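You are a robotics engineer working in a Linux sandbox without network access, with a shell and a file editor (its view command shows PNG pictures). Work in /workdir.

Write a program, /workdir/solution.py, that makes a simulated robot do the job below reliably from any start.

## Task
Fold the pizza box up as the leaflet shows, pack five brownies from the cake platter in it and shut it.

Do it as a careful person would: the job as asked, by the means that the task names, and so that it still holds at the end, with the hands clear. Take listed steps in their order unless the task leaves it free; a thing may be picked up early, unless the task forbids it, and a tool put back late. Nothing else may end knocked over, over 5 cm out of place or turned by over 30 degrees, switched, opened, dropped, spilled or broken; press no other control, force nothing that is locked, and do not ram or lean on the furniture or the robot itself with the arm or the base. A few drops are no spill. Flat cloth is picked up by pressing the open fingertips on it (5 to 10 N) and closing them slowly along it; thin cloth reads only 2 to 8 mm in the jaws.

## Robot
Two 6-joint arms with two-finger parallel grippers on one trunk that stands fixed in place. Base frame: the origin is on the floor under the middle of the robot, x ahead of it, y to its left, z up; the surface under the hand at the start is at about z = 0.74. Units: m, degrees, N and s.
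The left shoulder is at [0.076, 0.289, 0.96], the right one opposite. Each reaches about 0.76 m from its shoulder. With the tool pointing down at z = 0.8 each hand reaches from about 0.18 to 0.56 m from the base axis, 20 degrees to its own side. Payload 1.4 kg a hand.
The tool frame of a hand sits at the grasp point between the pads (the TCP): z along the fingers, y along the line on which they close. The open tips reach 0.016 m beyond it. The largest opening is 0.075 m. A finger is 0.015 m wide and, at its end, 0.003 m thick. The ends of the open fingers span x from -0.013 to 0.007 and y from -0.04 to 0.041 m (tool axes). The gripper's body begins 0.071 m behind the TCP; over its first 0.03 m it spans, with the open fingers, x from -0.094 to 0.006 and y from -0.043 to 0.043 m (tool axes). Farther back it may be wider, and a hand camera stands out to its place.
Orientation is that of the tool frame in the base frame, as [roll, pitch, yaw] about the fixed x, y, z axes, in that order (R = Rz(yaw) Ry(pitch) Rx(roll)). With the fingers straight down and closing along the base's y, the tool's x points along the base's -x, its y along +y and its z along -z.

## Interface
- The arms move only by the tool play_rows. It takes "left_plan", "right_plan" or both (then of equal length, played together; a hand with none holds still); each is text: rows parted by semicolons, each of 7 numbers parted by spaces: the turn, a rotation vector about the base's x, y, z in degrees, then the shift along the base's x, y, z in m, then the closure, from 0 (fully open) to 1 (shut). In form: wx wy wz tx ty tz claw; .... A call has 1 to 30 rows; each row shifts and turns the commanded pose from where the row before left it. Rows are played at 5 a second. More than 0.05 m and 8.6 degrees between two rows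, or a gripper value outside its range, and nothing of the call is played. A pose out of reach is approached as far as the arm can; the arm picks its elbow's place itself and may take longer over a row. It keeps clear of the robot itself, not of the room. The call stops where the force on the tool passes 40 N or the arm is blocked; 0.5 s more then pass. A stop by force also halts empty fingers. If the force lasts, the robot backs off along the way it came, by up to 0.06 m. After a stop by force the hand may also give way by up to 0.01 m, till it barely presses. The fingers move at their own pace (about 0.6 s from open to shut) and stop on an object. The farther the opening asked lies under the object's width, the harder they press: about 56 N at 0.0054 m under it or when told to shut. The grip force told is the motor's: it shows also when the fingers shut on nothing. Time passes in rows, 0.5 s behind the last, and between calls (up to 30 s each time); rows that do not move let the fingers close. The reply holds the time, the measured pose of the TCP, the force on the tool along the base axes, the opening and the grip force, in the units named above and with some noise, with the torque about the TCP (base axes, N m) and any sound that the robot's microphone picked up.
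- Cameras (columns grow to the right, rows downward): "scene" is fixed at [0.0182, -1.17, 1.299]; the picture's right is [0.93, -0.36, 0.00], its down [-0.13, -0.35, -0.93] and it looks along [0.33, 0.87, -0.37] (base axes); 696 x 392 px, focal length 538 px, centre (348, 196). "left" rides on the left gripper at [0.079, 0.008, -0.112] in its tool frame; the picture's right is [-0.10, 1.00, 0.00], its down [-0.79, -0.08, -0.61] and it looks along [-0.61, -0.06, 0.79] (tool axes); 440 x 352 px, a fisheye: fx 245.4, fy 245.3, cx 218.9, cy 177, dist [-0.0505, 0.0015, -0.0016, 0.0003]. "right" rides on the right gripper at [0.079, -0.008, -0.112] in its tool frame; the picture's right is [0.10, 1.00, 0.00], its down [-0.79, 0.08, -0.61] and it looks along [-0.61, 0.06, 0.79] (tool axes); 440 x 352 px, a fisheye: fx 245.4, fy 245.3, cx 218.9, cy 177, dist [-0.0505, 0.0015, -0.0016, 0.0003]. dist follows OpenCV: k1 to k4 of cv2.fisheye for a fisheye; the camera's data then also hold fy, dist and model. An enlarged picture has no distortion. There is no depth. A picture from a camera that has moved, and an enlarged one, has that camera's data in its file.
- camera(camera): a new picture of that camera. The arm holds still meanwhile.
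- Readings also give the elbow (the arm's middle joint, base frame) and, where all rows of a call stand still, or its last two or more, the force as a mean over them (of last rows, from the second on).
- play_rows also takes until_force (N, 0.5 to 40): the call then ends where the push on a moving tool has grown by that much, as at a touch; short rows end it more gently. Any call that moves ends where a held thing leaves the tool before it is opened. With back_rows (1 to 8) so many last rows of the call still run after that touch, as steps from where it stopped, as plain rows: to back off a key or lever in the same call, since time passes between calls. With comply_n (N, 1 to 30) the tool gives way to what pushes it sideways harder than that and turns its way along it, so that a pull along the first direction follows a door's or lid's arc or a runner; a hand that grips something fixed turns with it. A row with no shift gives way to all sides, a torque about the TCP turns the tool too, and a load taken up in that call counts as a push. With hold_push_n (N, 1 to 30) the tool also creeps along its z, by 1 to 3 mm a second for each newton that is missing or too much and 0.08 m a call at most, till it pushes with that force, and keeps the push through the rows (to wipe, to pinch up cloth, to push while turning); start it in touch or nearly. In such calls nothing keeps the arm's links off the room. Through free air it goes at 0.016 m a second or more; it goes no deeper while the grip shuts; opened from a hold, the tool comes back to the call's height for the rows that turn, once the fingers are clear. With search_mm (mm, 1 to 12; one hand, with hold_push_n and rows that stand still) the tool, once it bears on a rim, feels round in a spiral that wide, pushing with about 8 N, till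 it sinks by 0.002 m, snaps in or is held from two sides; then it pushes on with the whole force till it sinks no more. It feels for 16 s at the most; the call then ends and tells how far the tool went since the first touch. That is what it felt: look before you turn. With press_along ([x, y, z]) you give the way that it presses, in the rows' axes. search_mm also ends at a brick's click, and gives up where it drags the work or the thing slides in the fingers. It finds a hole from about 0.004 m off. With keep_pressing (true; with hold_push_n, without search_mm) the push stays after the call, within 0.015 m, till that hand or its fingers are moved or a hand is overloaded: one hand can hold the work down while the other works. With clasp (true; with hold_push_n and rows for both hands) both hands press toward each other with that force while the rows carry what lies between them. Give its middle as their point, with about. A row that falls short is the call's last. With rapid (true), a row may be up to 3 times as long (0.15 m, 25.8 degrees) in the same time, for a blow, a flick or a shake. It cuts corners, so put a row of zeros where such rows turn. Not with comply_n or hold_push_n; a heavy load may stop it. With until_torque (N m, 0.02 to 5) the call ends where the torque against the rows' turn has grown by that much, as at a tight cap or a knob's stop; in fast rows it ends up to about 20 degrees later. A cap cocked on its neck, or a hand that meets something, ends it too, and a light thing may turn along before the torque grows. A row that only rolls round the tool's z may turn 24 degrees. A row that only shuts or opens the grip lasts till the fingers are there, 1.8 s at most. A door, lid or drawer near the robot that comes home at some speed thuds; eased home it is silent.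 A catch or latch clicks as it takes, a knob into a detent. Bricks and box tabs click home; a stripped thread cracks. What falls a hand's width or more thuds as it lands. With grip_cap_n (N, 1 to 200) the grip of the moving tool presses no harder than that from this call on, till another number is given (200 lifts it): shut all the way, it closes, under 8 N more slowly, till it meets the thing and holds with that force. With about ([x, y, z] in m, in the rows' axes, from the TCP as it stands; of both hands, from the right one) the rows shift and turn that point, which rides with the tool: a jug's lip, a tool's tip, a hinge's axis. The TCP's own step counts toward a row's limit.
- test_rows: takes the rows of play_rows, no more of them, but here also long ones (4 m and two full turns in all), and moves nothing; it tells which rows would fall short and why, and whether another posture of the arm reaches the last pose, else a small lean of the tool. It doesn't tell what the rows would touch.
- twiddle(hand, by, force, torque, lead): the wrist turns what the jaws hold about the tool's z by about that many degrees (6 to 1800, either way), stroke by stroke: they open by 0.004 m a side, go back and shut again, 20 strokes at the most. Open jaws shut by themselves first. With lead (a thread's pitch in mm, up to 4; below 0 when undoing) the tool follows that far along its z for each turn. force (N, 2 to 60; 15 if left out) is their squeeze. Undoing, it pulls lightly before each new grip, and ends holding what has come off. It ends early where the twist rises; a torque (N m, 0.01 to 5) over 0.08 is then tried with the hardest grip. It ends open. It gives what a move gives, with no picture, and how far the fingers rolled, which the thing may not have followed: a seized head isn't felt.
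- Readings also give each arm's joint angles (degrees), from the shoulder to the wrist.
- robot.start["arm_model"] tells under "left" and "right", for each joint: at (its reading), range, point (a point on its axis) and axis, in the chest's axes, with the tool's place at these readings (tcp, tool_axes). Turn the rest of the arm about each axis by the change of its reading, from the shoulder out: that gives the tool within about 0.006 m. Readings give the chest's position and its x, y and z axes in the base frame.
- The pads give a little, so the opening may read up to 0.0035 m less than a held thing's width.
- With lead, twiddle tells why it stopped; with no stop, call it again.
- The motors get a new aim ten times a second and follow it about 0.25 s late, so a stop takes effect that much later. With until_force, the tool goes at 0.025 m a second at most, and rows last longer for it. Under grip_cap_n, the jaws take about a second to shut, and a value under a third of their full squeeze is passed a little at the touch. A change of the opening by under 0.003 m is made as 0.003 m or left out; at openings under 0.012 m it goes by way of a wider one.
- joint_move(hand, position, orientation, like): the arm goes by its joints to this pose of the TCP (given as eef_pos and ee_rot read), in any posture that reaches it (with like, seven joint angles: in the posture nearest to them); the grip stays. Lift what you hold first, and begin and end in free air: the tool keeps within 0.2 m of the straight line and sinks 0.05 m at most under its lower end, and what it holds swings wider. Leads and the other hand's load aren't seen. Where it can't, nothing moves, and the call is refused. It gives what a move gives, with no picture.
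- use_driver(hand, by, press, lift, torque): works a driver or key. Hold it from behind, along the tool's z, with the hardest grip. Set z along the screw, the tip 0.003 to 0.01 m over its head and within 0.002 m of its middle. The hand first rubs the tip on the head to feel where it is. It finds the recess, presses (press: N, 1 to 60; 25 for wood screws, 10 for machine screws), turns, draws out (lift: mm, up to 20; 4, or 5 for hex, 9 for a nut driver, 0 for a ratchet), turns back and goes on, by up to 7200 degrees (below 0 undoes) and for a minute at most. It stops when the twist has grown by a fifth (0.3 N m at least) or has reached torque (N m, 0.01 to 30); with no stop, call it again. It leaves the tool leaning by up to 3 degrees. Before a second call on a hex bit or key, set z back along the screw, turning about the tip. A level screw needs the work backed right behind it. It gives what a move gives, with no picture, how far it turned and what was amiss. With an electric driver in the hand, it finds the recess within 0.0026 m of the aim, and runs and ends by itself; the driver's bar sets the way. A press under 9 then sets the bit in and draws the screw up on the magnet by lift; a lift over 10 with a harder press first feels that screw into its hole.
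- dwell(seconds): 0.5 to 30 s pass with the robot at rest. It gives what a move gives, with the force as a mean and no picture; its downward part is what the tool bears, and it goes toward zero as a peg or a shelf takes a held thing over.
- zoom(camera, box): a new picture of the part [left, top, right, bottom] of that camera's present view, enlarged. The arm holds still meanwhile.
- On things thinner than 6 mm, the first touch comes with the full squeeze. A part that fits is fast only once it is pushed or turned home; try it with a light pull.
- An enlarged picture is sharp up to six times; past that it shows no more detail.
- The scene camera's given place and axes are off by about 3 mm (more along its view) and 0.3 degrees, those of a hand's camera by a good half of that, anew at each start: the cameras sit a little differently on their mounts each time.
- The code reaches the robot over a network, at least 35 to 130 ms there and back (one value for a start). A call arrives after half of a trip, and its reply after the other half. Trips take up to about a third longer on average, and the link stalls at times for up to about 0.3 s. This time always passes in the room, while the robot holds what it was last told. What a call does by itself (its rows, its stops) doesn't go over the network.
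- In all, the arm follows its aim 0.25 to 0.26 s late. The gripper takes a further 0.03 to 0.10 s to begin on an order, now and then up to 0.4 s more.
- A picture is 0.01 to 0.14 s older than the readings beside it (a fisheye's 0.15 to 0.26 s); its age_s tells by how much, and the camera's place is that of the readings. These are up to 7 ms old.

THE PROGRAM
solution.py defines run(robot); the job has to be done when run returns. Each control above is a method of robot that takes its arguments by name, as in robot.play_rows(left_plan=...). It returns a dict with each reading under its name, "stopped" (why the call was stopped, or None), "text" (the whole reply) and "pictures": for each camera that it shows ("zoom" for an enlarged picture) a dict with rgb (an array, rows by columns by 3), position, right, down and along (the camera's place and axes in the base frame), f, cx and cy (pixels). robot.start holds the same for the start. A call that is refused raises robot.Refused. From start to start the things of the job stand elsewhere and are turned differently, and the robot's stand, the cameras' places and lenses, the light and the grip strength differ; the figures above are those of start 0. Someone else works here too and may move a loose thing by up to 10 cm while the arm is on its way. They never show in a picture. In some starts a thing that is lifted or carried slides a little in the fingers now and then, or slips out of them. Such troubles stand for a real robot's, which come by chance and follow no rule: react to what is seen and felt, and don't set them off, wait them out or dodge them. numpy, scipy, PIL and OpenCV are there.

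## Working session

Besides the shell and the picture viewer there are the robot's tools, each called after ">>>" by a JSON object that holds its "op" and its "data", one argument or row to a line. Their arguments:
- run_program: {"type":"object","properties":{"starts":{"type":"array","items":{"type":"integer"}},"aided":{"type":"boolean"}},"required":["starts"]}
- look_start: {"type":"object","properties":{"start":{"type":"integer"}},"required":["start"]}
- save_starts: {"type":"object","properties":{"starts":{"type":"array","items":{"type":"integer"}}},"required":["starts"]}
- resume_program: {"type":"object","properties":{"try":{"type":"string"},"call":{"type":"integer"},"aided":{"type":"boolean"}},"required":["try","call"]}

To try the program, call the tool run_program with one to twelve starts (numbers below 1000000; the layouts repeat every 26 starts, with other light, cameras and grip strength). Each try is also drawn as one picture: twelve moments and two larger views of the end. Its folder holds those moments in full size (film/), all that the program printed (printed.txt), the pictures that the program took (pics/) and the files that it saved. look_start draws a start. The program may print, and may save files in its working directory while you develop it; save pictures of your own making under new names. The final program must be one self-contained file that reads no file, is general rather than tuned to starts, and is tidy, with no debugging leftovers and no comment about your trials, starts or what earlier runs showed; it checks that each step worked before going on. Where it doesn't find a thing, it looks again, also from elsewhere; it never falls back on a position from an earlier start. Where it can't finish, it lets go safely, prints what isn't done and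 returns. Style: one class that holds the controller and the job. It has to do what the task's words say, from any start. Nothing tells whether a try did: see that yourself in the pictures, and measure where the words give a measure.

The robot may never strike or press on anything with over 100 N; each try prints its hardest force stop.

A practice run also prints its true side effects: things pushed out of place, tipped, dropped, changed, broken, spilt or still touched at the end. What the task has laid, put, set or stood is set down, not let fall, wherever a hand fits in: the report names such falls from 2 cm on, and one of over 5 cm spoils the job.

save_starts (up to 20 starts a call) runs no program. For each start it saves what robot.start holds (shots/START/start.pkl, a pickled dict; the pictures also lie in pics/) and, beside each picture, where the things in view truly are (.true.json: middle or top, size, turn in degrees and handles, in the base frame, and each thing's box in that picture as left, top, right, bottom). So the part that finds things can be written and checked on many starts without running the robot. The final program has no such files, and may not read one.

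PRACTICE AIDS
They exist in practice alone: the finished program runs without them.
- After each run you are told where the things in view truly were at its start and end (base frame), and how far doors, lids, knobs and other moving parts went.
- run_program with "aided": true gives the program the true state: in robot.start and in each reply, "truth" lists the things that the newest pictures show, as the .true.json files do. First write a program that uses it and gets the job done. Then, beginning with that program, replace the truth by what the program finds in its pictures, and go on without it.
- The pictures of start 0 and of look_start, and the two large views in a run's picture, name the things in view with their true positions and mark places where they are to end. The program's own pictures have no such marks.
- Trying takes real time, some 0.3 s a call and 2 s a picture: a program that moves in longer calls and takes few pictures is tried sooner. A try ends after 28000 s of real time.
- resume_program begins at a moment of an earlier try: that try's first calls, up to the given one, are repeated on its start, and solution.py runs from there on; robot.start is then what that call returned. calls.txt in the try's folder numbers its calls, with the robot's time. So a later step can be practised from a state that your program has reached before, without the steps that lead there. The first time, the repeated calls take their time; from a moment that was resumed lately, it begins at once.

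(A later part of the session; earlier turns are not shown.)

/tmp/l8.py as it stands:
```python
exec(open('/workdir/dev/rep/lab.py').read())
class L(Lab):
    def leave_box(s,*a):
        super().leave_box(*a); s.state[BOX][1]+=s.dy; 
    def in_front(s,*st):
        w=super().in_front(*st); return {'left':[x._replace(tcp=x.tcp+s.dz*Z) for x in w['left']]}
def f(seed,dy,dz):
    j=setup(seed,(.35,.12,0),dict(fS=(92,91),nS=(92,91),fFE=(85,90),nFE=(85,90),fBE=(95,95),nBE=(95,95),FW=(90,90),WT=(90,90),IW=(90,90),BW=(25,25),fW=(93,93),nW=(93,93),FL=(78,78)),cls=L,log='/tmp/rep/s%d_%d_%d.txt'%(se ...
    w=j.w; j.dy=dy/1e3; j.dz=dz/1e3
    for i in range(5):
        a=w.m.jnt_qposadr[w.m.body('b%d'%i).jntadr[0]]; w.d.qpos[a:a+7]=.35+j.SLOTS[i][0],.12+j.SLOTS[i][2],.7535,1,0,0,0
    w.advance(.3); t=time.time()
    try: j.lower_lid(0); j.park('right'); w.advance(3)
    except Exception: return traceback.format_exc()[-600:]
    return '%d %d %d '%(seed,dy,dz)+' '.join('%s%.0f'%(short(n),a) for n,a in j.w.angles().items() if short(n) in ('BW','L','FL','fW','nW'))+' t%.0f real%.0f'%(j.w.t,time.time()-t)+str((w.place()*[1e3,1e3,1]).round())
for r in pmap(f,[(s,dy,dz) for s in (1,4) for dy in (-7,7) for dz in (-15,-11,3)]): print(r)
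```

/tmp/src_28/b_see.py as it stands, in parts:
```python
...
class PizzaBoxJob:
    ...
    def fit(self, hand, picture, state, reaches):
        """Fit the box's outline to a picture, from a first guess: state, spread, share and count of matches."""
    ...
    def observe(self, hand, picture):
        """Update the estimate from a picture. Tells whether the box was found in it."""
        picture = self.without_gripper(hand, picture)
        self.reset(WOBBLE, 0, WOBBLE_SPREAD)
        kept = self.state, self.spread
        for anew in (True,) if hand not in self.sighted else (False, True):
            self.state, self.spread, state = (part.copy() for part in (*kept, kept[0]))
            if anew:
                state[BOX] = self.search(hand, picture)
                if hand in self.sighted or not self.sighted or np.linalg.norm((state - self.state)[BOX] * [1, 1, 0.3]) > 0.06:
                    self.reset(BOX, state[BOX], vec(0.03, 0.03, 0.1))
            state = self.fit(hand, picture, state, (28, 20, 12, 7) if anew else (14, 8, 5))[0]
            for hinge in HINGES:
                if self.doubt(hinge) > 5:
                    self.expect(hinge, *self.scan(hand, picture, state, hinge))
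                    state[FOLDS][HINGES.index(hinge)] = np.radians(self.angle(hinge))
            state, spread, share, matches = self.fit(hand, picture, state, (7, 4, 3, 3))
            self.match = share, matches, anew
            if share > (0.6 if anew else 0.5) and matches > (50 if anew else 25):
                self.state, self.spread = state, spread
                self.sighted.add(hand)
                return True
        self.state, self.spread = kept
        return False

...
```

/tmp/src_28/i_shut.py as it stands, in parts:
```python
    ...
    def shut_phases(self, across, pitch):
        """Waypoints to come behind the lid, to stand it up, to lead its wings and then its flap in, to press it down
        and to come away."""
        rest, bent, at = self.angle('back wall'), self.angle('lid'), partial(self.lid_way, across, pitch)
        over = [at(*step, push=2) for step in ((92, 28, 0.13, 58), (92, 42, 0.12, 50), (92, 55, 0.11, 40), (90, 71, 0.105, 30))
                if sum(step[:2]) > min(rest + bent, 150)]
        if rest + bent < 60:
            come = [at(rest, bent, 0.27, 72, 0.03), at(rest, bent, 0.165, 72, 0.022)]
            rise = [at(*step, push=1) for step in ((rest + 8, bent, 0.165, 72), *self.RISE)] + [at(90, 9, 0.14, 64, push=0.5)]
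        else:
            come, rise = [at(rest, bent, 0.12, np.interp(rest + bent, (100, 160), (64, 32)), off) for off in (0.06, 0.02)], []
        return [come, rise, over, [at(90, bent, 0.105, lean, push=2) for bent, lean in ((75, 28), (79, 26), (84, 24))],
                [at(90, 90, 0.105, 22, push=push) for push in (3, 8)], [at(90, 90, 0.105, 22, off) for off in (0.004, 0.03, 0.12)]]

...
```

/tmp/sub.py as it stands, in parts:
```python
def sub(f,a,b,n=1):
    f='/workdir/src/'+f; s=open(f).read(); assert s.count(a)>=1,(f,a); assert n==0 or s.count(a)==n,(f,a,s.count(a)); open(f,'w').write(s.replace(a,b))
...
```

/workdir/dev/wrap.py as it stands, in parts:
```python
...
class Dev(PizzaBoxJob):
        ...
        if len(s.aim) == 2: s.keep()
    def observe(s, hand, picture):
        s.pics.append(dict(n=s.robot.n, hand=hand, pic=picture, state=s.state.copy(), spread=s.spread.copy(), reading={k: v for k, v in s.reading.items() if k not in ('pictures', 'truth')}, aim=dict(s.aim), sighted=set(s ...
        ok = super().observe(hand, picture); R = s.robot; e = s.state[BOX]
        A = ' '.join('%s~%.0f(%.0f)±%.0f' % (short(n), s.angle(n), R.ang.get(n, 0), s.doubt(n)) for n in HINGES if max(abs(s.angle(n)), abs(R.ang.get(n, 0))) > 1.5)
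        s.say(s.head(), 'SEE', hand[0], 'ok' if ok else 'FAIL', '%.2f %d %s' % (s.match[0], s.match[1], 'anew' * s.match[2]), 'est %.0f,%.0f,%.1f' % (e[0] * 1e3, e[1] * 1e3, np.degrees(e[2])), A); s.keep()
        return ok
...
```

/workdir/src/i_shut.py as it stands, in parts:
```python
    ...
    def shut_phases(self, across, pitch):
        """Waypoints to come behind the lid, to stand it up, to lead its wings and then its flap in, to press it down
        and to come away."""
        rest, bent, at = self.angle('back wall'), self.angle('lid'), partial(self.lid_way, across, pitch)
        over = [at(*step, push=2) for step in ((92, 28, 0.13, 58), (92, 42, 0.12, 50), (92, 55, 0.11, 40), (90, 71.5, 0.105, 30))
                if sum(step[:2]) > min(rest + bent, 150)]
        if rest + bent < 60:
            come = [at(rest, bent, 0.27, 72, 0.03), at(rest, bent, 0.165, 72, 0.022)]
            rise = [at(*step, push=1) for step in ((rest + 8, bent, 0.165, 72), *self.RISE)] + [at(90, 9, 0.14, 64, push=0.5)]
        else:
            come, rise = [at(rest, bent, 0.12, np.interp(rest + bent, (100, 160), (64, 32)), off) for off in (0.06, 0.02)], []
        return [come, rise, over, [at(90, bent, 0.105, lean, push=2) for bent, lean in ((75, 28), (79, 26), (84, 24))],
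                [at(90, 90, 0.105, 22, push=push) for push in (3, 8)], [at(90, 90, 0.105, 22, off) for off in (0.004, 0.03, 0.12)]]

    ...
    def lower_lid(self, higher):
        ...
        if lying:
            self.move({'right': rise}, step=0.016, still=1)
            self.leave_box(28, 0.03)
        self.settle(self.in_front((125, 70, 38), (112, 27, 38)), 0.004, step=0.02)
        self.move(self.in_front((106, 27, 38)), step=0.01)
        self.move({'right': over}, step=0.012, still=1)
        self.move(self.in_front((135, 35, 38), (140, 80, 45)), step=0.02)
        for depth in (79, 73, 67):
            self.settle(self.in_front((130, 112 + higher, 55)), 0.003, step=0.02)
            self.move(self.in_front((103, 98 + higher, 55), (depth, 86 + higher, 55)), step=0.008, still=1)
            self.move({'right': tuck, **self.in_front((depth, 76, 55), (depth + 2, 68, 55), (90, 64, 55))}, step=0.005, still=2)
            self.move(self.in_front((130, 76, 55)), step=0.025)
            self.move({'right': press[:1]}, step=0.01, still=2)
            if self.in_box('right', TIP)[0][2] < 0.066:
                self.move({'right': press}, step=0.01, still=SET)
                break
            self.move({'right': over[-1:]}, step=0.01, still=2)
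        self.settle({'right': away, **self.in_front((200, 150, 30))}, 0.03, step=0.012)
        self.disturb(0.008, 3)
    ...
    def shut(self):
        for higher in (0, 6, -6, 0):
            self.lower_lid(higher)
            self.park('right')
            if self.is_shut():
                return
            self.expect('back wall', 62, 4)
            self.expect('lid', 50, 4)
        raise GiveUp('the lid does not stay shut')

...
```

```bash
cd /workdir; python3 - <<'EOF'
exec(open('/tmp/sub.py').read())
sub('i_shut.py','(130, 112 + higher, 55)','(130, 110 + higher, 55)')
sub('i_shut.py','(103, 98 + higher, 55), (depth, 86 + higher, 55)','(103, 94 + higher, 55), (depth, 80 + higher, 55)')
sub('i_shut.py','(depth, 76, 55), (depth + 2, 68, 55), (90, 64, 55)','(depth, 72, 55), (depth + 2, 66, 55), (90, 63, 55)')
sub('i_shut.py','(90, 71.5, 0.105, 30))','(90, 71, 0.105, 30))')
sub('i_shut.py','(0, 6, -6, 0)','(0, -6, 6, 0)')
sub('b_see.py','''            self.match = share, matches, anew
''','')
EOF
python3 - <<'EOF'
s=open('/workdir/dev/wrap.py').read()
s=s.replace("""    def observe(s, hand, picture):
""","""    def fit(s, *a):
        r = super().fit(*a); s.match = r[2], r[3], len(a[3]) == 4 and (a[3][0] > 20 or s.anew) if a[3][0] != 14 else False; s.anew = s.match[2]; return r
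    def observe(s, hand, picture):
        s.anew = False
""")
open('/workdir/dev/wrap.py','w').write(s)
EOF
dev/mk.sh /tmp/e.py; sed -i 's/^for r in pmap.*/for r in pmap(f,[(s,dy,dz) for s in (1,4) for dy in (-6,6) for dz in (-6,6)]): print(r)/' /tmp/l8.py; time python3 /tmp/l8.py; python3 dev/rep/run.py 1,4
```

```text
1 -6 -6 BW90 L90 FL89 fW93 nW93 t58 real5[351. 109.  -0.]
1 -6 6 BW90 L90 FL89 fW93 nW93 t60 real5[351. 107.  -0.]
1 6 -6 BW89 L90 FL89 fW93 nW93 t58 real5[351. 120.   0.]
1 6 6 BW89 L91 FL89 fW93 nW93 t58 real5[350. 119.   0.]
4 -6 -6 BW89 L91 FL89 fW93 nW93 t58 real5[351. 117.  -0.]
4 -6 6 BW89 L91 FL89 fW93 nW93 t57 real5[351. 116.  -0.]
4 6 -6 BW89 L91 FL89 fW93 nW93 t58 real5[350. 120.   0.]
4 6 6 BW89 L91 FL89 fW93 nW93 t71 real6[351. 115.  -0.]
1: stage1 #17 t20; stage2 #90 t151; stage3 #109 t188; stage4 #153 t270; roll #188 t350; roll #209 t398; roll #231 t447; stage5 #251 t492; stage6 #311 t639; stage7 #416 t795; GIVEUP the front wall cannot be gripped MARK stop #435 t822 FW=58 WT=48 IW=70 BW=28 FL=77 fS=90 fFE=88 fBE=91 fW=95 nS=90 nFE=89 nBE=85 nW=95; MARK end #437 t826 FW=57 WT=48 IW=70 BW=29 FL=77 fS=89 fFE=87 fBE=91 fW=95 nS=89 nFE=87 nBE=85 nW=95;  | real 88s hardest 44
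4: stage1 #17 t19; stage2 #103 t180; stage3 #120 t215; stage4 #166 t308; roll #201 t389; roll #223 t437; roll #245 t486; GIVEUP three rolls failed MARK stop #255 t503 FW=53 WT=4 IW=76 fS=80 fFE=83 fBE=97 nS=81 nFE=84 nBE=98; MARK end #259 t511 FW=53 WT=4 IW=76 fS=80 fFE=83 fBE=97 nS=81 nFE=84 nBE=98;  | real 58s hardest 30
real	0m23.262s
user	0m43.601s
sys	0m0.141s
```

>>> {"op": "run_program", "data": {
  "starts": [52,53,54,55,56,57,58,59,60,61,62,63],
  "aided": true
}}

```text
start 52: the program ran to its end; ended at 901 s after 425 calls; force stops 4, the hardest at 51 N; side effects: none; picture: runs/095_start52/film.png
truly, at the start (base frame, m): pizza box middle [0.428, -0.04, 0.741], turned -177.0 degrees; brownie middle [0.615, -0.2, 0.757], turned -87.0 degrees; pizza box inside top [0.428, -0.041, 0.743], turned -177.0 degrees; brownie middle [0.616, -0.122, 0.757], turned -88.0 degrees; brownie middle [0.614, 0.033, 0.757], turned -92.0 degrees; brownie middle [0.616, 0.11, 0.757], turned -87.0 degrees; brownie middle [0.615, -0.045, 0.757], turned -91.0 degrees; pizza box right front ear middle [0.299, 0.081, 0.741], turned to -0.0 degrees (shut 90.0, open 0.0); pizza box right back ear middle [0.313, -0.173, 0.741], turned to 0.0 degrees (shut 90.0, open 0.0); pizza box back wall middle [0.435, -0.167, 0.741], turned to -0.0 degrees (shut 90.0, open 0.0); pizza box wall top middle [0.42, 0.116, 0.741], turned to -0.0 degrees (shut 90.0, open 0.0); pizza box inner wall middle [0.418, 0.145, 0.741], turned to 0.0 degrees (shut 90.0, open 0.0); pizza box front wall middle [0.421, 0.088, 0.741], turned to -0.0 degrees (shut 90.0, open 0.0); pizza box right side middle [0.306, -0.046, 0.741], turned to 0.0 degrees (shut 90.0, open 0.0);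 pizza box right lid wing middle [0.33, -0.298, 0.741], turned to 0.0 degrees (shut 90.0, open 0.0); pizza box lid middle [0.441, -0.289, 0.741], turned to 0.0 degrees (shut 90.0, open 0.0)
truly, at the end (base frame, m): pizza box wall top middle [0.352, 0.217, 0.793], turned to 87.0 degrees (shut 90.0, open 0.0); pizza box front wall middle [0.352, 0.221, 0.767], turned to 89.5 degrees (shut 90.0, open 0.0); pizza box inner wall middle [0.352, 0.214, 0.768], turned to 92.2 degrees (shut 90.0, open 0.0); pizza box lid flap middle [0.352, 0.209, 0.765], turned to 85.6 degrees (shut 90.0, open 0.0); pizza box lid middle [0.351, 0.112, 0.789], turned to 94.2 degrees (shut 90.0, open 0.0); pizza box right side middle [0.255, 0.12, 0.767], turned to 90.6 degrees (shut 90.0, open 0.0); pizza box right lid wing middle [0.26, 0.116, 0.769], turned to 92.7 degrees (shut 90.0, open 0.0); pizza box left side middle [0.447, 0.118, 0.767], turned to 90.9 degrees (shut 90.0, open 0.0)
truly, parts that move: pizza box right front ear turns from 90 (shut) to 0 (open) degrees: -0 at the start, -77.4 to 137 on the way, 89.6 at the end; pizza box right back ear turns from 90 (shut) to 0 (open) degrees: 0 at the start, -77.4 to 160.6 on the way, 92.3 at the end; pizza box back wall turns from 90 (shut) to 0 (open) degrees: -0 at the start, -1.4 to 24.3 on the way, 24.3 at the end; pizza box wall top turns from 90 (shut) to 0 (open) degrees: -0 at the start, -1.1 to 90.4 on the way, 87 at the end; pizza box inner wall turns from 90 (shut) to 0 (open) degrees: 0 at the start, 0 to 139.9 on the way, 92.2 at the end; pizza box front wall turns from 90 (shut) to 0 (open) degrees: -0 at the start, -0.1 to 91.1 on the way, 89.5 at the end; pizza box right side turns from 90 (shut) to 0 (open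) degrees: 0 at the start, 0 to 160.6 on the way, 90.6 at the end; pizza box right lid wing turns from 90 (shut) to 0 (open) degrees: 0 at the start, 0 to 158.1 on the way, 92.7 at the end
stage1 #17 t23; stage2 #89 t181; stage3 #108 t222; stage4 #142 t296; roll #208 t453; stage5 #226 t492; stage6 #288 t659; stage7 #397 t835; stage8 #423 t897; MARK stop #423 t897 nFE=90 nBE=92 BW=24 WT=87 IW=92 FW=90 nS=91 nW=93 L=94 FL=86 fFE=90 fS=91 fW=93 fBE=98; MARK end #425 t901 nFE=90 nBE=92 BW=24 WT=87 IW=92 FW=90 nS=91 nW=93 L=94 FL=86 fFE=90 fS=91 fW=93 fBE=98;

start 53: the program ran to its end; ended at 848 s after 411 calls; force stops 5, the hardest at 48 N; side effects: none; picture: runs/095_start53/film.png
truly, at the start (base frame, m): pizza box middle [0.325, -0.022, 0.741], turned 175.0 degrees; brownie middle [0.565, 0.005, 0.757], turned -91.0 degrees; pizza box inside top [0.325, -0.024, 0.743], turned 175.0 degrees; brownie middle [0.564, 0.083, 0.757], turned -92.0 degrees; brownie middle [0.566, -0.072, 0.757], turned -88.0 degrees; brownie middle [0.566, 0.16, 0.757], turned -87.0 degrees; brownie middle [0.565, -0.15, 0.757], turned -87.0 degrees; pizza box back wall middle [0.314, -0.149, 0.741], turned to -0.0 degrees (shut 90.0, open 0.0); pizza box right back ear middle [0.193, -0.138, 0.741], turned to 0.0 degrees (shut 90.0, open 0.0); pizza box left back ear middle [0.436, -0.159, 0.741], turned to 0.0 degrees (shut 90.0, open 0.0); pizza box lid middle [0.304, -0.27, 0.741], turned to 0.0 degrees (shut 90.0, open 0.0); pizza box right side middle [0.203, -0.012, 0.741], turned to 0.0 degrees (shut 90.0, open 0.0); pizza box left side middle [0.447, -0.033, 0.741], turned to 0.0 degrees (shut 90.0, open 0.0); pizza box right lid wing middle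 [0.192, -0.264, 0.741], turned to 0.0 degrees (shut 90.0, open 0.0); pizza box left lid wing middle [0.415, -0.284, 0.741], turned to 0.0 degrees (shut 90.0, open 0.0); pizza box front wall middle [0.336, 0.105, 0.741], turned to -0.0 degrees (shut 90.0, open 0.0)
truly, at the end (base frame, m): pizza box wall top middle [0.363, 0.218, 0.793], turned to 87.2 degrees (shut 90.0, open 0.0); pizza box front wall middle [0.363, 0.221, 0.767], turned to 89.4 degrees (shut 90.0, open 0.0); pizza box inner wall middle [0.363, 0.214, 0.768], turned to 92.0 degrees (shut 90.0, open 0.0); pizza box lid flap middle [0.362, 0.209, 0.765], turned to 85.5 degrees (shut 90.0, open 0.0); pizza box lid middle [0.362, 0.112, 0.789], turned to 94.3 degrees (shut 90.0, open 0.0); pizza box right side middle [0.265, 0.12, 0.767], turned to 89.8 degrees (shut 90.0, open 0.0); pizza box right lid wing middle [0.27, 0.116, 0.769], turned to 91.9 degrees (shut 90.0, open 0.0); yellow t-shirt middle [0.673, 0.459, 0.773], its own corners (two of the hem, then the upper outer ends) [[0.658, 0.416, 0.741], [0.653, 0.47, 0.741], [0.654, 0.558, 0.741], [0.725, 0.414, 0.741]], the middle of its top edge [0.675, 0.489, 0.797], 19% lying open; pizza box left side middle [0.458, 0.118, 0.767], turned to 90.5 degrees (shut 90.0, open 0.0); folded teal t-shirt middle [0.665, -0.33, 0.771], turned -89.0 degrees; folded blue t-shirt middle [0.675, -0.326, 0.75], turned -91.0 degrees
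truly, parts that move: pizza box back wall turns from 90 (shut) to 0 (open) degrees: -0 at the start, -0.9 to 90.5 on the way, 87.7 at the end; pizza box right back ear turns from 90 (shut) to 0 (open) degrees: 0 at the start, -76.4 to 163.2 on the way, 90.6 at the end; pizza box left back ear turns from 90 (shut) to 0 (open) degrees: 0 at the start, -62.8 to 164.4 on the way, 96 at the end; pizza box lid turns from 90 (shut) to 0 (open) degrees: 0 at the start, -1.8 to 94.3 on the way, 94.3 at the end; pizza box right side turns from 90 (shut) to 0 (open) degrees: 0 at the start, 0 to 160.3 on the way, 89.8 at the end; pizza box left side turns from 90 (shut) to 0 (open) degrees: 0 at the start, 0 to 156 on the way, 90.5 at the end; pizza box right lid wing turns from 90 (shut) to 0 (open) degrees: 0 at the start, 0 to 156.7 on the way, 91.9 at the end; pizza box left lid wing turns from 90 (shut) to 0 (open) degrees: 0 at the start, -0.1 to 159.2 on the way, 93.2 at the end
stage1 #17 t24; stage2 #77 t156; stage3 #95 t193; stage4 #130 t267; roll #191 t411; stage5 #210 t450; stage6 #273 t613; stage7 #384 t784; stage8 #409 t844; MARK stop #409 t844 BW=88 nBE=91 fBE=96 L=94 nS=90 fS=90 nW=92 fW=93 FW=89 FL=86 IW=92 nFE=90 WT=87 fFE=90; MARK end #411 t848 BW=88 nBE=91 fBE=96 L=94 nS=90 fS=90 nW=92 fW=93 FW=89 FL=86 IW=92 nFE=90 WT=87 fFE=90;

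start 54: the program ran to its end; ended at 801 s after 389 calls; force stops 7, the hardest at 57 N; side effects: none; picture: runs/095_start54/film.png
truly, at the start (base frame, m): pizza box middle [0.351, -0.021, 0.741], turned 173.0 degrees; brownie middle [0.563, -0.164, 0.757], turned -88.0 degrees; pizza box inside top [0.351, -0.023, 0.743], turned 173.0 degrees; brownie middle [0.562, 0.069, 0.757], turned -87.0 degrees; brownie middle [0.562, -0.086, 0.757], turned -91.0 degrees; brownie middle [0.562, -0.241, 0.757], turned -87.0 degrees; brownie middle [0.561, -0.009, 0.757], turned -92.0 degrees; pizza box right front ear middle [0.246, 0.12, 0.741], turned to -0.0 degrees (shut 90.0, open 0.0); pizza box back wall middle [0.335, -0.148, 0.741], turned to -0.0 degrees (shut 90.0, open 0.0); pizza box right back ear middle [0.214, -0.132, 0.741], turned to 0.0 degrees (shut 90.0, open 0.0); pizza box lid middle [0.32, -0.269, 0.741], turned to 0.0 degrees (shut 90.0, open 0.0); pizza box right side middle [0.23, -0.006, 0.741], turned to 0.0 degrees (shut 90.0, open 0.0); pizza box right lid wing middle [0.208, -0.258, 0.741], turned to 0.0 degrees (shut 90.0, open 0.0); pizza box front wall middle [0.367, 0.105, 0.741], turned to -0.0 degrees (shut 90.0, open 0.0); pizza box wall top middle [0.371, 0.134, 0.741], turned to -0.0 degrees (shut 90.0, open 0.0); pizza box inner wall middle [0.374, 0.162, 0.741], turned to 0.0 degrees (shut 90.0, open 0.0)
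truly, at the end (base frame, m): pizza box wall top middle [0.338, 0.221, 0.793], turned to 82.9 degrees (shut 90.0, open 0.0); pizza box front wall middle [0.338, 0.224, 0.767], turned to 89.5 degrees (shut 90.0, open 0.0); pizza box inner wall middle [0.338, 0.217, 0.768], turned to 96.3 degrees (shut 90.0, open 0.0); pizza box lid flap middle [0.338, 0.212, 0.765], turned to 85.5 degrees (shut 90.0, open 0.0); pizza box lid middle [0.338, 0.115, 0.789], turned to 94.3 degrees (shut 90.0, open 0.0); pizza box right side middle [0.242, 0.122, 0.767], turned to 90.6 degrees (shut 90.0, open 0.0); pizza box right lid wing middle [0.247, 0.118, 0.769], turned to 92.6 degrees (shut 90.0, open 0.0); pizza box left side middle [0.434, 0.122, 0.767], turned to 90.6 degrees (shut 90.0, open 0.0); folded teal t-shirt middle [0.665, -0.429, 0.771], turned -89.0 degrees; folded blue t-shirt middle [0.675, -0.425, 0.75], turned -91.0 degrees; yellow t-shirt middle [0.673, 0.359, 0.773], its own corners (two of the hem, then the upper outer ends) [[0.658, 0.316, 0.741], [0.653, 0.37, 0.741], [0.654, 0.458, 0.741], [0.725, 0.314, 0.741]], the middle of its top edge [0.675, 0.389, 0.797], 19% lying open
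truly, parts that move: pizza box right front ear turns from 90 (shut) to 0 (open) degrees: -0 at the start, -77.5 to 129.9 on the way, 89.6 at the end; pizza box back wall turns from 90 (shut) to 0 (open) degrees: -0 at the start, -1.1 to 90.6 on the way, 90.6 at the end; pizza box right back ear turns from 90 (shut) to 0 (open) degrees: 0 at the start, -77.5 to 159.4 on the way, 92.6 at the end; pizza box lid turns from 90 (shut) to 0 (open) degrees: 0 at the start, -7.6 to 94.3 on the way, 94.3 at the end; pizza box right side turns from 90 (shut) to 0 (open) degrees: 0 at the start, 0 to 160.6 on the way, 90.6 at the end; pizza box right lid wing turns from 90 (shut) to 0 (open) degrees: 0 at the start, 0 to 157.7 on the way, 92.6 at the end; pizza box front wall turns from 90 (shut) to 0 (open) degrees: -0 at the start, -0.1 to 90.7 on the way, 89.5 at the end; pizza box wall top turns from 90 (shut) to 0 (open) degrees: -0 at the start, -1.3 to 88.3 on the way, 82.9 at the end
stage1 #17 t23; stage2 #83 t156; stage3 #101 t194; stage4 #134 t267; roll #172 t360; stage5 #199 t411; stage6 #257 t566; stage7 #362 t736; stage8 #387 t797; MARK stop #387 t797 nFE=90 BW=91 nBE=93 L=94 nS=91 nW=93 FW=90 WT=83 IW=96 FL=86 fW=93 fS=91 fFE=90 fBE=96; MARK end #389 t801 nFE=90 BW=91 nBE=93 L=94 nS=91 nW=93 FW=90 WT=83 IW=96 FL=86 fW=93 fS=91 fFE=90 fBE=96;

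start 55: the program ran to its end; ended at 780 s after 380 calls; force stops 4, the hardest at 48 N; side effects: none; picture: runs/095_start55/film.png
truly, at the start (base frame, m): pizza box middle [0.379, -0.087, 0.741], turned 165.0 degrees; brownie middle [0.616, 0.11, 0.757], turned -87.0 degrees; pizza box inside top [0.379, -0.089, 0.743], turned 165.0 degrees; brownie middle [0.615, -0.2, 0.757], turned -87.0 degrees; brownie middle [0.615, -0.045, 0.757], turned -91.0 degrees; brownie middle [0.614, 0.033, 0.757], turned -92.0 degrees; brownie middle [0.616, -0.122, 0.757], turned -88.0 degrees; pizza box right front ear middle [0.295, 0.068, 0.741], turned to -0.0 degrees (shut 90.0, open 0.0); pizza box inner wall middle [0.428, 0.091, 0.741], turned to 0.0 degrees (shut 90.0, open 0.0); pizza box wall top middle [0.42, 0.064, 0.741], turned to -0.0 degrees (shut 90.0, open 0.0); pizza box front wall middle [0.413, 0.036, 0.741], turned to -0.0 degrees (shut 90.0, open 0.0); pizza box right back ear middle [0.228, -0.177, 0.741], turned to 0.0 degrees (shut 90.0, open 0.0); pizza box back wall middle [0.346, -0.21, 0.741], turned to -0.0 degrees (shut 90.0, open 0.0); pizza box right side middle [0.262, -0.055, 0.741], turned to -0.0 degrees (shut 90.0, open 0.0); pizza box right lid wing middle [0.205, -0.302, 0.741], turned to 0.0 degrees (shut 90.0, open 0.0); pizza box lid middle [0.314, -0.328, 0.741], turned to -0.0 degrees (shut 90.0, open 0.0)
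truly, at the end (base frame, m): pizza box wall top middle [0.358, 0.216, 0.793], turned to 86.3 degrees (shut 90.0, open 0.0); pizza box front wall middle [0.358, 0.219, 0.767], turned to 89.5 degrees (shut 90.0, open 0.0); pizza box inner wall middle [0.358, 0.212, 0.768], turned to 92.8 degrees (shut 90.0, open 0.0); pizza box lid flap middle [0.358, 0.208, 0.765], turned to 85.5 degrees (shut 90.0, open 0.0); pizza box lid middle [0.358, 0.111, 0.789], turned to 94.3 degrees (shut 90.0, open 0.0); pizza box right side middle [0.261, 0.118, 0.767], turned to 90.2 degrees (shut 90.0, open 0.0); pizza box right lid wing middle [0.267, 0.114, 0.769], turned to 92.6 degrees (shut 90.0, open 0.0); pizza box left side middle [0.454, 0.117, 0.767], turned to 90.3 degrees (shut 90.0, open 0.0)
truly, parts that move: pizza box right front ear turns from 90 (shut) to 0 (open) degrees: -0 at the start, -76.6 to 136.1 on the way, 89.6 at the end; pizza box inner wall turns from 90 (shut) to 0 (open) degrees: 0 at the start, 0 to 137.3 on the way, 92.8 at the end; pizza box wall top turns from 90 (shut) to 0 (open) degrees: -0 at the start, -1 to 90 on the way, 86.3 at the end; pizza box front wall turns from 90 (shut) to 0 (open) degrees: -0 at the start, -0.1 to 90.7 on the way, 89.5 at the end; pizza box right back ear turns from 90 (shut) to 0 (open) degrees: 0 at the start, -76.6 to 159.7 on the way, 91.4 at the end; pizza box back wall turns from 90 (shut) to 0 (open) degrees: -0 at the start, -1.6 to 90.5 on the way, 90.5 at the end; pizza box right side turns from 90 (shut) to 0 (open) degrees: -0 at the start, -0 to 160.4 on the way, 90.2 at the end; pizza box right lid wing turns from 90 (shut) to 0 (open) degrees: 0 at the start, 0 to 157.7 on the way, 92.6 at the end
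stage1 #17 t22; stage2 #83 t161; stage3 #101 t200; stage4 #134 t272; roll #168 t355; stage5 #183 t380; stage6 #250 t549; stage7 #353 t716; stage8 #378 t776; MARK stop #378 t776 nFE=90 IW=93 WT=86 FW=90 nBE=91 BW=90 nS=90 nW=93 L=94 FL=86 fW=93 fFE=90 fS=90 fBE=98; MARK end #380 t780 nFE=90 IW=93 WT=86 FW=90 nBE=91 BW=90 nS=90 nW=93 L=94 FL=86 fW=93 fFE=90 fS=90 fBE=98;

start 56: the program ran to its end; ended at 880 s after 432 calls; force stops 5, the hardest at 52 N; side effects: none; picture: runs/095_start56/film.png
truly, at the start (base frame, m): pizza box middle [0.474, 0.182, 0.741], turned 177.0 degrees; brownie middle [0.665, -0.1, 0.757], turned -87.0 degrees; pizza box inside top [0.474, 0.18, 0.743], turned 177.0 degrees; brownie middle [0.666, -0.022, 0.757], turned -88.0 degrees; brownie middle [0.665, 0.055, 0.757], turned -91.0 degrees; brownie middle [0.664, 0.133, 0.757], turned -92.0 degrees; brownie middle [0.666, 0.21, 0.757], turned -87.0 degrees; pizza box right side middle [0.352, 0.188, 0.741], turned to 0.0 degrees (shut 90.0, open 0.0); pizza box right front ear middle [0.359, 0.316, 0.741], turned to -0.0 degrees (shut 90.0, open 0.0); pizza box right back ear middle [0.346, 0.062, 0.741], turned to 0.0 degrees (shut 90.0, open 0.0); pizza box front wall middle [0.481, 0.309, 0.741], turned to -0.0 degrees (shut 90.0, open 0.0); pizza box wall top middle [0.482, 0.338, 0.741], turned to -0.0 degrees (shut 90.0, open 0.0); pizza box inner wall middle [0.483, 0.366, 0.741], turned to 0.0 degrees (shut 90.0, open 0.0); pizza box back wall middle [0.468, 0.055, 0.741], turned to -0.0 degrees (shut 90.0, open 0.0); pizza box lid flap middle [0.456, -0.184, 0.741], turned to 0.0 degrees (shut 90.0, open 0.0); pizza box left side middle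 [0.596, 0.176, 0.741], turned to 0.0 degrees (shut 90.0, open 0.0)
truly, at the end (base frame, m): pizza box wall top middle [0.357, 0.228, 0.793], turned to 85.8 degrees (shut 90.0, open 0.0); pizza box front wall middle [0.357, 0.231, 0.767], turned to 89.5 degrees (shut 90.0, open 0.0); pizza box inner wall middle [0.358, 0.224, 0.768], turned to 93.4 degrees (shut 90.0, open 0.0); pizza box lid flap middle [0.358, 0.22, 0.765], turned to 85.6 degrees (shut 90.0, open 0.0); pizza box lid middle [0.359, 0.122, 0.789], turned to 94.2 degrees (shut 90.0, open 0.0); pizza box right side middle [0.263, 0.128, 0.767], turned to 90.5 degrees (shut 90.0, open 0.0); pizza box right lid wing middle [0.268, 0.124, 0.769], turned to 91.7 degrees (shut 90.0, open 0.0); pizza box left side middle [0.455, 0.131, 0.767], turned to 90.6 degrees (shut 90.0, open 0.0)
truly, parts that move: pizza box right side turns from 90 (shut) to 0 (open) degrees: 0 at the start, 0 to 160.3 on the way, 90.5 at the end; pizza box right front ear turns from 90 (shut) to 0 (open) degrees: -0 at the start, -76.4 to 135.5 on the way, 89.6 at the end; pizza box right back ear turns from 90 (shut) to 0 (open) degrees: 0 at the start, -76.3 to 166.4 on the way, 96.5 at the end; pizza box front wall turns from 90 (shut) to 0 (open) degrees: -0 at the start, -0 to 90.7 on the way, 89.5 at the end; pizza box wall top turns from 90 (shut) to 0 (open) degrees: -0 at the start, -0.5 to 88.8 on the way, 85.8 at the end; pizza box inner wall turns from 90 (shut) to 0 (open) degrees: 0 at the start, 0 to 139.6 on the way, 93.4 at the end; pizza box back wall turns from 90 (shut) to 0 (open) degrees: -0 at the start, -1.6 to 90.7 on the way, 90.7 at the end; pizza box lid flap turns from 90 (shut) to 0 (open) degrees: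 0 at the start, -26.4 to 134.1 on the way, 85.6 at the end
stage1 #17 t22; stage2 #115 t213; stage3 #134 t253; stage4 #168 t326; roll #205 t422; stage5 #220 t456; stage6 #281 t619; stage7 #405 t816; stage8 #430 t876; MARK stop #430 t876 nS=90 nFE=90 nBE=96 FW=90 WT=86 IW=93 BW=91 FL=86 fS=91 nW=92 L=94 fFE=90 fW=94 fBE=97; MARK end #432 t880 nS=90 nFE=90 nBE=96 FW=90 WT=86 IW=93 BW=91 FL=86 fS=91 nW=92 L=94 fFE=90 fW=94 fBE=97;

start 57: the program ran to its end; ended at 782 s after 382 calls; force stops 3, the hardest at 51 N; side effects: none; picture: runs/095_start57/film.png
truly, at the start (base frame, m): pizza box middle [0.426, -0.003, 0.741], turned -179.0 degrees; brownie middle [0.616, 0.11, 0.757], turned -87.0 degrees; pizza box inside top [0.426, -0.005, 0.743], turned -179.0 degrees; brownie middle [0.616, -0.122, 0.757], turned -88.0 degrees; brownie middle [0.615, -0.2, 0.757], turned -87.0 degrees; brownie middle [0.614, 0.033, 0.757], turned -92.0 degrees; brownie middle [0.615, -0.045, 0.757], turned -91.0 degrees; pizza box right front ear middle [0.3, 0.121, 0.741], turned to -0.0 degrees (shut 90.0, open 0.0); pizza box front wall middle [0.422, 0.124, 0.741], turned to -0.0 degrees (shut 90.0, open 0.0); pizza box wall top middle [0.422, 0.153, 0.741], turned to -0.0 degrees (shut 90.0, open 0.0); pizza box inner wall middle [0.421, 0.181, 0.741], turned to 0.0 degrees (shut 90.0, open 0.0); pizza box right side middle [0.303, -0.007, 0.741], turned to 0.0 degrees (shut 90.0, open 0.0); pizza box lid flap middle [0.435, -0.37, 0.741], turned to 0.0 degrees (shut 90.0, open 0.0); pizza box right lid wing middle [0.32, -0.259, 0.741], turned to 0.0 degrees (shut 90.0, open 0.0); pizza box left front ear middle [0.544, 0.127, 0.741], turned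 to -0.0 degrees (shut 90.0, open 0.0); pizza box right back ear middle [0.307, -0.133, 0.741], turned to 0.0 degrees (shut 90.0, open 0.0)
truly, at the end (base frame, m): pizza box wall top middle [0.36, 0.224, 0.793], turned to 86.8 degrees (shut 90.0, open 0.0); pizza box front wall middle [0.36, 0.227, 0.767], turned to 89.5 degrees (shut 90.0, open 0.0); pizza box inner wall middle [0.36, 0.22, 0.768], turned to 92.4 degrees (shut 90.0, open 0.0); pizza box lid flap middle [0.36, 0.215, 0.765], turned to 85.5 degrees (shut 90.0, open 0.0); pizza box lid middle [0.359, 0.118, 0.789], turned to 94.3 degrees (shut 90.0, open 0.0); pizza box right side middle [0.262, 0.126, 0.767], turned to 90.3 degrees (shut 90.0, open 0.0); pizza box right lid wing middle [0.268, 0.122, 0.769], turned to 93.3 degrees (shut 90.0, open 0.0); pizza box left side middle [0.455, 0.124, 0.767], turned to 90.6 degrees (shut 90.0, open 0.0)
truly, parts that move: pizza box right front ear turns from 90 (shut) to 0 (open) degrees: -0 at the start, -76 to 131 on the way, 89.6 at the end; pizza box front wall turns from 90 (shut) to 0 (open) degrees: -0 at the start, -0.2 to 90.8 on the way, 89.5 at the end; pizza box wall top turns from 90 (shut) to 0 (open) degrees: -0 at the start, -1 to 90 on the way, 86.8 at the end; pizza box inner wall turns from 90 (shut) to 0 (open) degrees: 0 at the start, 0 to 138.7 on the way, 92.4 at the end; pizza box right side turns from 90 (shut) to 0 (open) degrees: 0 at the start, 0 to 160.2 on the way, 90.3 at the end; pizza box lid flap turns from 90 (shut) to 0 (open) degrees: 0 at the start, -26.5 to 135.6 on the way, 85.5 at the end; pizza box right lid wing turns from 90 (shut) to 0 (open) degrees: 0 at the start, 0 to 159.2 on the way, 93.3 at the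 end; pizza box left front ear turns from 90 (shut) to 0 (open) degrees: -0 at the start, -59 to 131.8 on the way, 89.6 at the end
stage1 #17 t21; stage2 #78 t149; stage3 #97 t189; stage4 #131 t262; roll #168 t348; stage5 #183 t381; stage6 #247 t548; stage7 #355 t719; stage8 #380 t779; MARK stop #380 t779 nFE=90 FW=90 WT=87 IW=92 nS=90 FL=86 nW=93 fFE=90 nBE=92 L=94 BW=88 fS=91 fW=94 fBE=95; MARK end #382 t782 nFE=90 FW=90 WT=87 IW=92 nS=90 FL=86 nW=93 fFE=90 nBE=92 L=94 BW=88 fS=91 fW=94 fBE=95;

start 58: the program ran to its end; ended at 878 s after 430 calls; force stops 3, the hardest at 48 N; side effects: none; picture: runs/095_start58/film.png
truly, at the start (base frame, m): pizza box middle [0.28, -0.1, 0.741], turned -169.0 degrees; brownie middle [0.515, -0.095, 0.757], turned -91.0 degrees; pizza box inside top [0.28, -0.102, 0.743], turned -169.0 degrees; brownie middle [0.514, -0.017, 0.757], turned -92.0 degrees; brownie middle [0.516, 0.06, 0.757], turned -87.0 degrees; brownie middle [0.515, -0.25, 0.757], turned -87.0 degrees; brownie middle [0.516, -0.172, 0.757], turned -88.0 degrees; pizza box back wall middle [0.305, -0.225, 0.741], turned to -0.0 degrees (shut 90.0, open 0.0); pizza box lid middle [0.329, -0.344, 0.741], turned to 0.0 degrees (shut 90.0, open 0.0); pizza box right back ear middle [0.185, -0.248, 0.741], turned to 0.0 degrees (shut 90.0, open 0.0); pizza box left back ear middle [0.424, -0.2, 0.741], turned to 0.0 degrees (shut 90.0, open 0.0); yellow t-shirt middle [0.623, 0.359, 0.773], its own corners (two of the hem, then the upper outer ends) [[0.608, 0.316, 0.741], [0.603, 0.37, 0.741], [0.604, 0.458, 0.741], [0.675, 0.314, 0.741]], the middle of its top edge [0.625, 0.389, 0.797], 19% lying open; pizza box right lid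 wing middle [0.219, -0.37, 0.741], turned to 0.0 degrees (shut 90.0, open 0.0); pizza box left lid wing middle [0.439, -0.326, 0.741], turned to 0.0 degrees (shut 90.0, open 0.0); pizza box right side middle [0.16, -0.124, 0.741], turned to 0.0 degrees (shut 90.0, open 0.0); pizza box left side middle [0.4, -0.076, 0.741], turned to 0.0 degrees (shut 90.0, open 0.0)
truly, at the end (base frame, m): pizza box wall top middle [0.366, 0.213, 0.793], turned to 88.7 degrees (shut 90.0, open 0.0); pizza box front wall middle [0.366, 0.216, 0.767], turned to 89.4 degrees (shut 90.0, open 0.0); pizza box inner wall middle [0.366, 0.209, 0.768], turned to 90.5 degrees (shut 90.0, open 0.0); pizza box lid flap middle [0.366, 0.204, 0.765], turned to 85.6 degrees (shut 90.0, open 0.0); folded teal t-shirt middle [0.615, -0.43, 0.771], turned -89.0 degrees; yellow t-shirt middle [0.623, 0.359, 0.773], its own corners (two of the hem, then the upper outer ends) [[0.608, 0.316, 0.741], [0.603, 0.37, 0.741], [0.604, 0.458, 0.741], [0.675, 0.314, 0.741]], the middle of its top edge [0.625, 0.389, 0.797], 19% lying open; pizza box lid middle [0.363, 0.107, 0.789], turned to 94.2 degrees (shut 90.0, open 0.0); folded blue t-shirt middle [0.625, -0.426, 0.75], turned -91.0 degrees; pizza box right side middle [0.267, 0.117, 0.767], turned to 90.6 degrees (shut 90.0, open 0.0); pizza box right lid wing middle [0.272, 0.112, 0.769], turned to 93.0 degrees (shut 90.0, open 0.0); pizza box left side middle [0.459, 0.112, 0.767], turned to 90.7 degrees (shut 90.0, open 0.0)
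truly, parts that move: pizza box back wall turns from 90 (shut) to 0 (open) degrees: -0 at the start, -0.3 to 90.6 on the way, 87.7 at the end; pizza box lid turns from 90 (shut) to 0 (open) degrees: 0 at the start, -4.1 to 94.2 on the way, 94.2 at the end; pizza box right back ear turns from 90 (shut) to 0 (open) degrees: 0 at the start, -76.3 to 161.1 on the way, 92.9 at the end; pizza box left back ear turns from 90 (shut) to 0 (open) degrees: 0 at the start, -67.1 to 167.5 on the way, 94.8 at the end; pizza box right lid wing turns from 90 (shut) to 0 (open) degrees: 0 at the start, 0 to 158.7 on the way, 93 at the end; pizza box left lid wing turns from 90 (shut) to 0 (open) degrees: 0 at the start, -0.5 to 158.5 on the way, 92.7 at the end; pizza box right side turns from 90 (shut) to 0 (open) degrees: 0 at the start, 0 to 160.3 on the way, 90.6 at the end; pizza box left side turns from 90 (shut) to 0 (open) degrees: 0 at the start, 0 to 157.4 on the way, 90.7 at the end
stage1 #17 t23; stage2 #110 t217; stage3 #128 t254; stage4 #173 t345; roll #209 t432; stage5 #221 t461; stage6 #288 t632; stage7 #402 t813; stage8 #428 t874; MARK stop #428 t874 BW=88 L=94 nBE=93 fBE=95 nW=93 fW=93 nS=91 fS=91 FL=86 FW=89 WT=89 IW=90 fFE=90 nFE=90; MARK end #430 t878 BW=88 L=94 nBE=93 fBE=95 nW=93 fW=93 nS=91 fS=91 FL=86 FW=89 WT=89 IW=90 fFE=90 nFE=90;

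start 59: the program ran to its end; ended at 841 s after 401 calls; force stops 3, the hardest at 48 N; side effects: none; picture: runs/095_start59/film.png
truly, at the start (base frame, m): pizza box middle [0.446, 0.147, 0.741], turned 180.0 degrees; brownie middle [0.666, -0.022, 0.757], turned -88.0 degrees; pizza box inside top [0.446, 0.145, 0.743], turned 180.0 degrees; brownie middle [0.664, 0.133, 0.757], turned -92.0 degrees; brownie middle [0.666, 0.21, 0.757], turned -87.0 degrees; brownie middle [0.665, -0.1, 0.757], turned -87.0 degrees; brownie middle [0.665, 0.055, 0.757], turned -91.0 degrees; pizza box right side middle [0.324, 0.147, 0.741], turned to 0.0 degrees (shut 90.0, open 0.0); pizza box right lid wing middle [0.334, -0.105, 0.741], turned to 0.0 degrees (shut 90.0, open 0.0); pizza box right front ear middle [0.325, 0.275, 0.741], turned to -0.0 degrees (shut 90.0, open 0.0); pizza box right back ear middle [0.324, 0.021, 0.741], turned to 0.0 degrees (shut 90.0, open 0.0); pizza box front wall middle [0.447, 0.274, 0.741], turned to -0.0 degrees (shut 90.0, open 0.0); pizza box lid middle [0.446, -0.102, 0.741], turned to 0.0 degrees (shut 90.0, open 0.0); pizza box back wall middle [0.446, 0.02, 0.741], turned to -0.0 degrees (shut 90.0, open 0.0); pizza box wall top middle [0.447, 0.303, 0.741], turned to -0.0 degrees (shut 90.0, open 0.0); pizza box inner wall middle [0.447, 0.332, 0.741], turned to 0.0 degrees (shut 90.0, open 0.0)
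truly, at the end (base frame, m): pizza box wall top middle [0.362, 0.212, 0.793], turned to 85.8 degrees (shut 90.0, open 0.0); pizza box front wall middle [0.362, 0.215, 0.767], turned to 89.5 degrees (shut 90.0, open 0.0); pizza box inner wall middle [0.362, 0.208, 0.768], turned to 93.4 degrees (shut 90.0, open 0.0); pizza box lid flap middle [0.362, 0.203, 0.765], turned to 85.6 degrees (shut 90.0, open 0.0); pizza box lid middle [0.36, 0.106, 0.789], turned to 94.2 degrees (shut 90.0, open 0.0); pizza box right side middle [0.264, 0.115, 0.767], turned to 89.7 degrees (shut 90.0, open 0.0); pizza box right lid wing middle [0.269, 0.111, 0.769], turned to 92.6 degrees (shut 90.0, open 0.0); pizza box left side middle [0.457, 0.111, 0.767], turned to 90.0 degrees (shut 90.0, open 0.0)
truly, parts that move: pizza box right side turns from 90 (shut) to 0 (open) degrees: 0 at the start, 0 to 160.7 on the way, 89.7 at the end; pizza box right lid wing turns from 90 (shut) to 0 (open) degrees: 0 at the start, 0 to 157.8 on the way, 92.6 at the end; pizza box right front ear turns from 90 (shut) to 0 (open) degrees: -0 at the start, -77.6 to 130.5 on the way, 89.6 at the end; pizza box right back ear turns from 90 (shut) to 0 (open) degrees: 0 at the start, -77.5 to 165.4 on the way, 93.6 at the end; pizza box front wall turns from 90 (shut) to 0 (open) degrees: -0 at the start, -0.1 to 90.7 on the way, 89.5 at the end; pizza box lid turns from 90 (shut) to 0 (open) degrees: 0 at the start, -1.9 to 94.2 on the way, 94.2 at the end; pizza box back wall turns from 90 (shut) to 0 (open) degrees: -0 at the start, -0.6 to 90.6 on the way, 87.7 at the end; pizza box wall top turns from 90 (shut) to 0 (open) degrees: -0 at the start, -0.6 to 89.1 on the way, 85.8 at the end
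stage1 #17 t24; stage2 #86 t176; stage3 #106 t219; stage4 #141 t295; roll #184 t396; stage5 #199 t430; stage6 #270 t606; stage7 #375 t778; stage8 #399 t837; MARK stop #399 t837 nS=90 nW=93 nFE=90 nBE=94 FW=90 L=94 BW=88 WT=86 IW=93 FL=86 fFE=90 fS=90 fBE=97 fW=93; MARK end #401 t841 nS=90 nW=93 nFE=90 nBE=94 FW=90 L=94 BW=88 WT=86 IW=93 FL=86 fFE=90 fS=90 fBE=97 fW=93;

start 60: the program ran to its end; ended at 878 s after 433 calls; force stops 7, the hardest at 57 N; side effects: none; picture: runs/095_start60/film.png
truly, at the start (base frame, m): pizza box middle [0.287, -0.085, 0.741], turned 171.0 degrees; brownie middle [0.514, -0.017, 0.757], turned -92.0 degrees; pizza box inside top [0.286, -0.087, 0.743], turned 171.0 degrees; brownie middle [0.515, -0.095, 0.757], turned -91.0 degrees; brownie middle [0.516, 0.06, 0.757], turned -87.0 degrees; brownie middle [0.516, -0.172, 0.757], turned -88.0 degrees; brownie middle [0.515, -0.25, 0.757], turned -87.0 degrees; pizza box inner wall middle [0.315, 0.097, 0.741], turned to 0.0 degrees (shut 90.0, open 0.0); pizza box wall top middle [0.311, 0.069, 0.741], turned to -0.0 degrees (shut 90.0, open 0.0); pizza box front wall middle [0.306, 0.04, 0.741], turned to -0.0 degrees (shut 90.0, open 0.0); pizza box left front ear middle [0.427, 0.022, 0.741], turned to -0.0 degrees (shut 90.0, open 0.0); pizza box right front ear middle [0.186, 0.06, 0.741], turned to -0.0 degrees (shut 90.0, open 0.0); pizza box back wall middle [0.267, -0.211, 0.741], turned to -0.0 degrees (shut 90.0, open 0.0); pizza box left back ear middle [0.387, -0.23, 0.741], turned to 0.0 degrees (shut 90.0, open 0.0); pizza box left side middle [0.407, -0.104, 0.741], turned to 0.0 degrees (shut 90.0, open 0.0); pizza box right back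 ear middle [0.146, -0.191, 0.741], turned to 0.0 degrees (shut 90.0, open 0.0)
truly, at the end (base frame, m): pizza box wall top middle [0.362, 0.217, 0.793], turned to 86.0 degrees (shut 90.0, open 0.0); pizza box front wall middle [0.362, 0.22, 0.767], turned to 89.5 degrees (shut 90.0, open 0.0); pizza box inner wall middle [0.362, 0.213, 0.768], turned to 93.1 degrees (shut 90.0, open 0.0); pizza box lid flap middle [0.362, 0.208, 0.765], turned to 85.6 degrees (shut 90.0, open 0.0); folded teal t-shirt middle [0.615, -0.43, 0.771], turned -89.0 degrees; yellow t-shirt middle [0.623, 0.359, 0.773], its own corners (two of the hem, then the upper outer ends) [[0.608, 0.316, 0.741], [0.603, 0.37, 0.741], [0.604, 0.458, 0.741], [0.675, 0.314, 0.741]], the middle of its top edge [0.625, 0.389, 0.797], 19% lying open; folded blue t-shirt middle [0.625, -0.426, 0.75], turned -91.0 degrees; pizza box lid middle [0.36, 0.111, 0.789], turned to 94.2 degrees (shut 90.0, open 0.0); pizza box right side middle [0.264, 0.119, 0.767], turned to 90.5 degrees (shut 90.0, open 0.0); pizza box right lid wing middle [0.269, 0.115, 0.769], turned to 92.5 degrees (shut 90.0, open 0.0); pizza box left side middle [0.456, 0.117, 0.767], turned to 90.6 degrees (shut 90.0, open 0.0)
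truly, parts that move: pizza box inner wall turns from 90 (shut) to 0 (open) degrees: 0 at the start, 0 to 138.6 on the way, 93.1 at the end; pizza box wall top turns from 90 (shut) to 0 (open) degrees: -0 at the start, -1.1 to 89.4 on the way, 86 at the end; pizza box front wall turns from 90 (shut) to 0 (open) degrees: -0 at the start, -0.1 to 90.6 on the way, 89.5 at the end; pizza box left front ear turns from 90 (shut) to 0 (open) degrees: -0 at the start, -58.1 to 136.4 on the way, 89.6 at the end; pizza box right front ear turns from 90 (shut) to 0 (open) degrees: -0 at the start, -76.5 to 132.8 on the way, 89.6 at the end; pizza box back wall turns from 90 (shut) to 0 (open) degrees: -0 at the start, -2.4 to 90.5 on the way, 88.1 at the end; pizza box left back ear turns from 90 (shut) to 0 (open) degrees: 0 at the start, -64.1 to 166.3 on the way, 97.1 at the end; pizza box left side turns from 90 (shut) to 0 (open) degrees: 0 at the start, 0 to 156.4 on the way, 90.6 at the end
stage1 #19 t24; stage2 #90 t166; stage3 #108 t203; stage4 #153 t296; roll #199 t398; stage5 #226 t454; stage6 #295 t635; stage7 #406 t814; stage8 #431 t874; MARK stop #431 t874 IW=93 WT=86 FW=90 fFE=90 nFE=90 BW=88 fBE=97 fS=91 nBE=92 FL=86 fW=93 L=94 nS=90 nW=92; MARK end #433 t878 IW=93 WT=86 FW=90 fFE=90 nFE=90 BW=88 fBE=97 fS=91 nBE=92 FL=86 fW=93 L=94 nS=90 nW=92;

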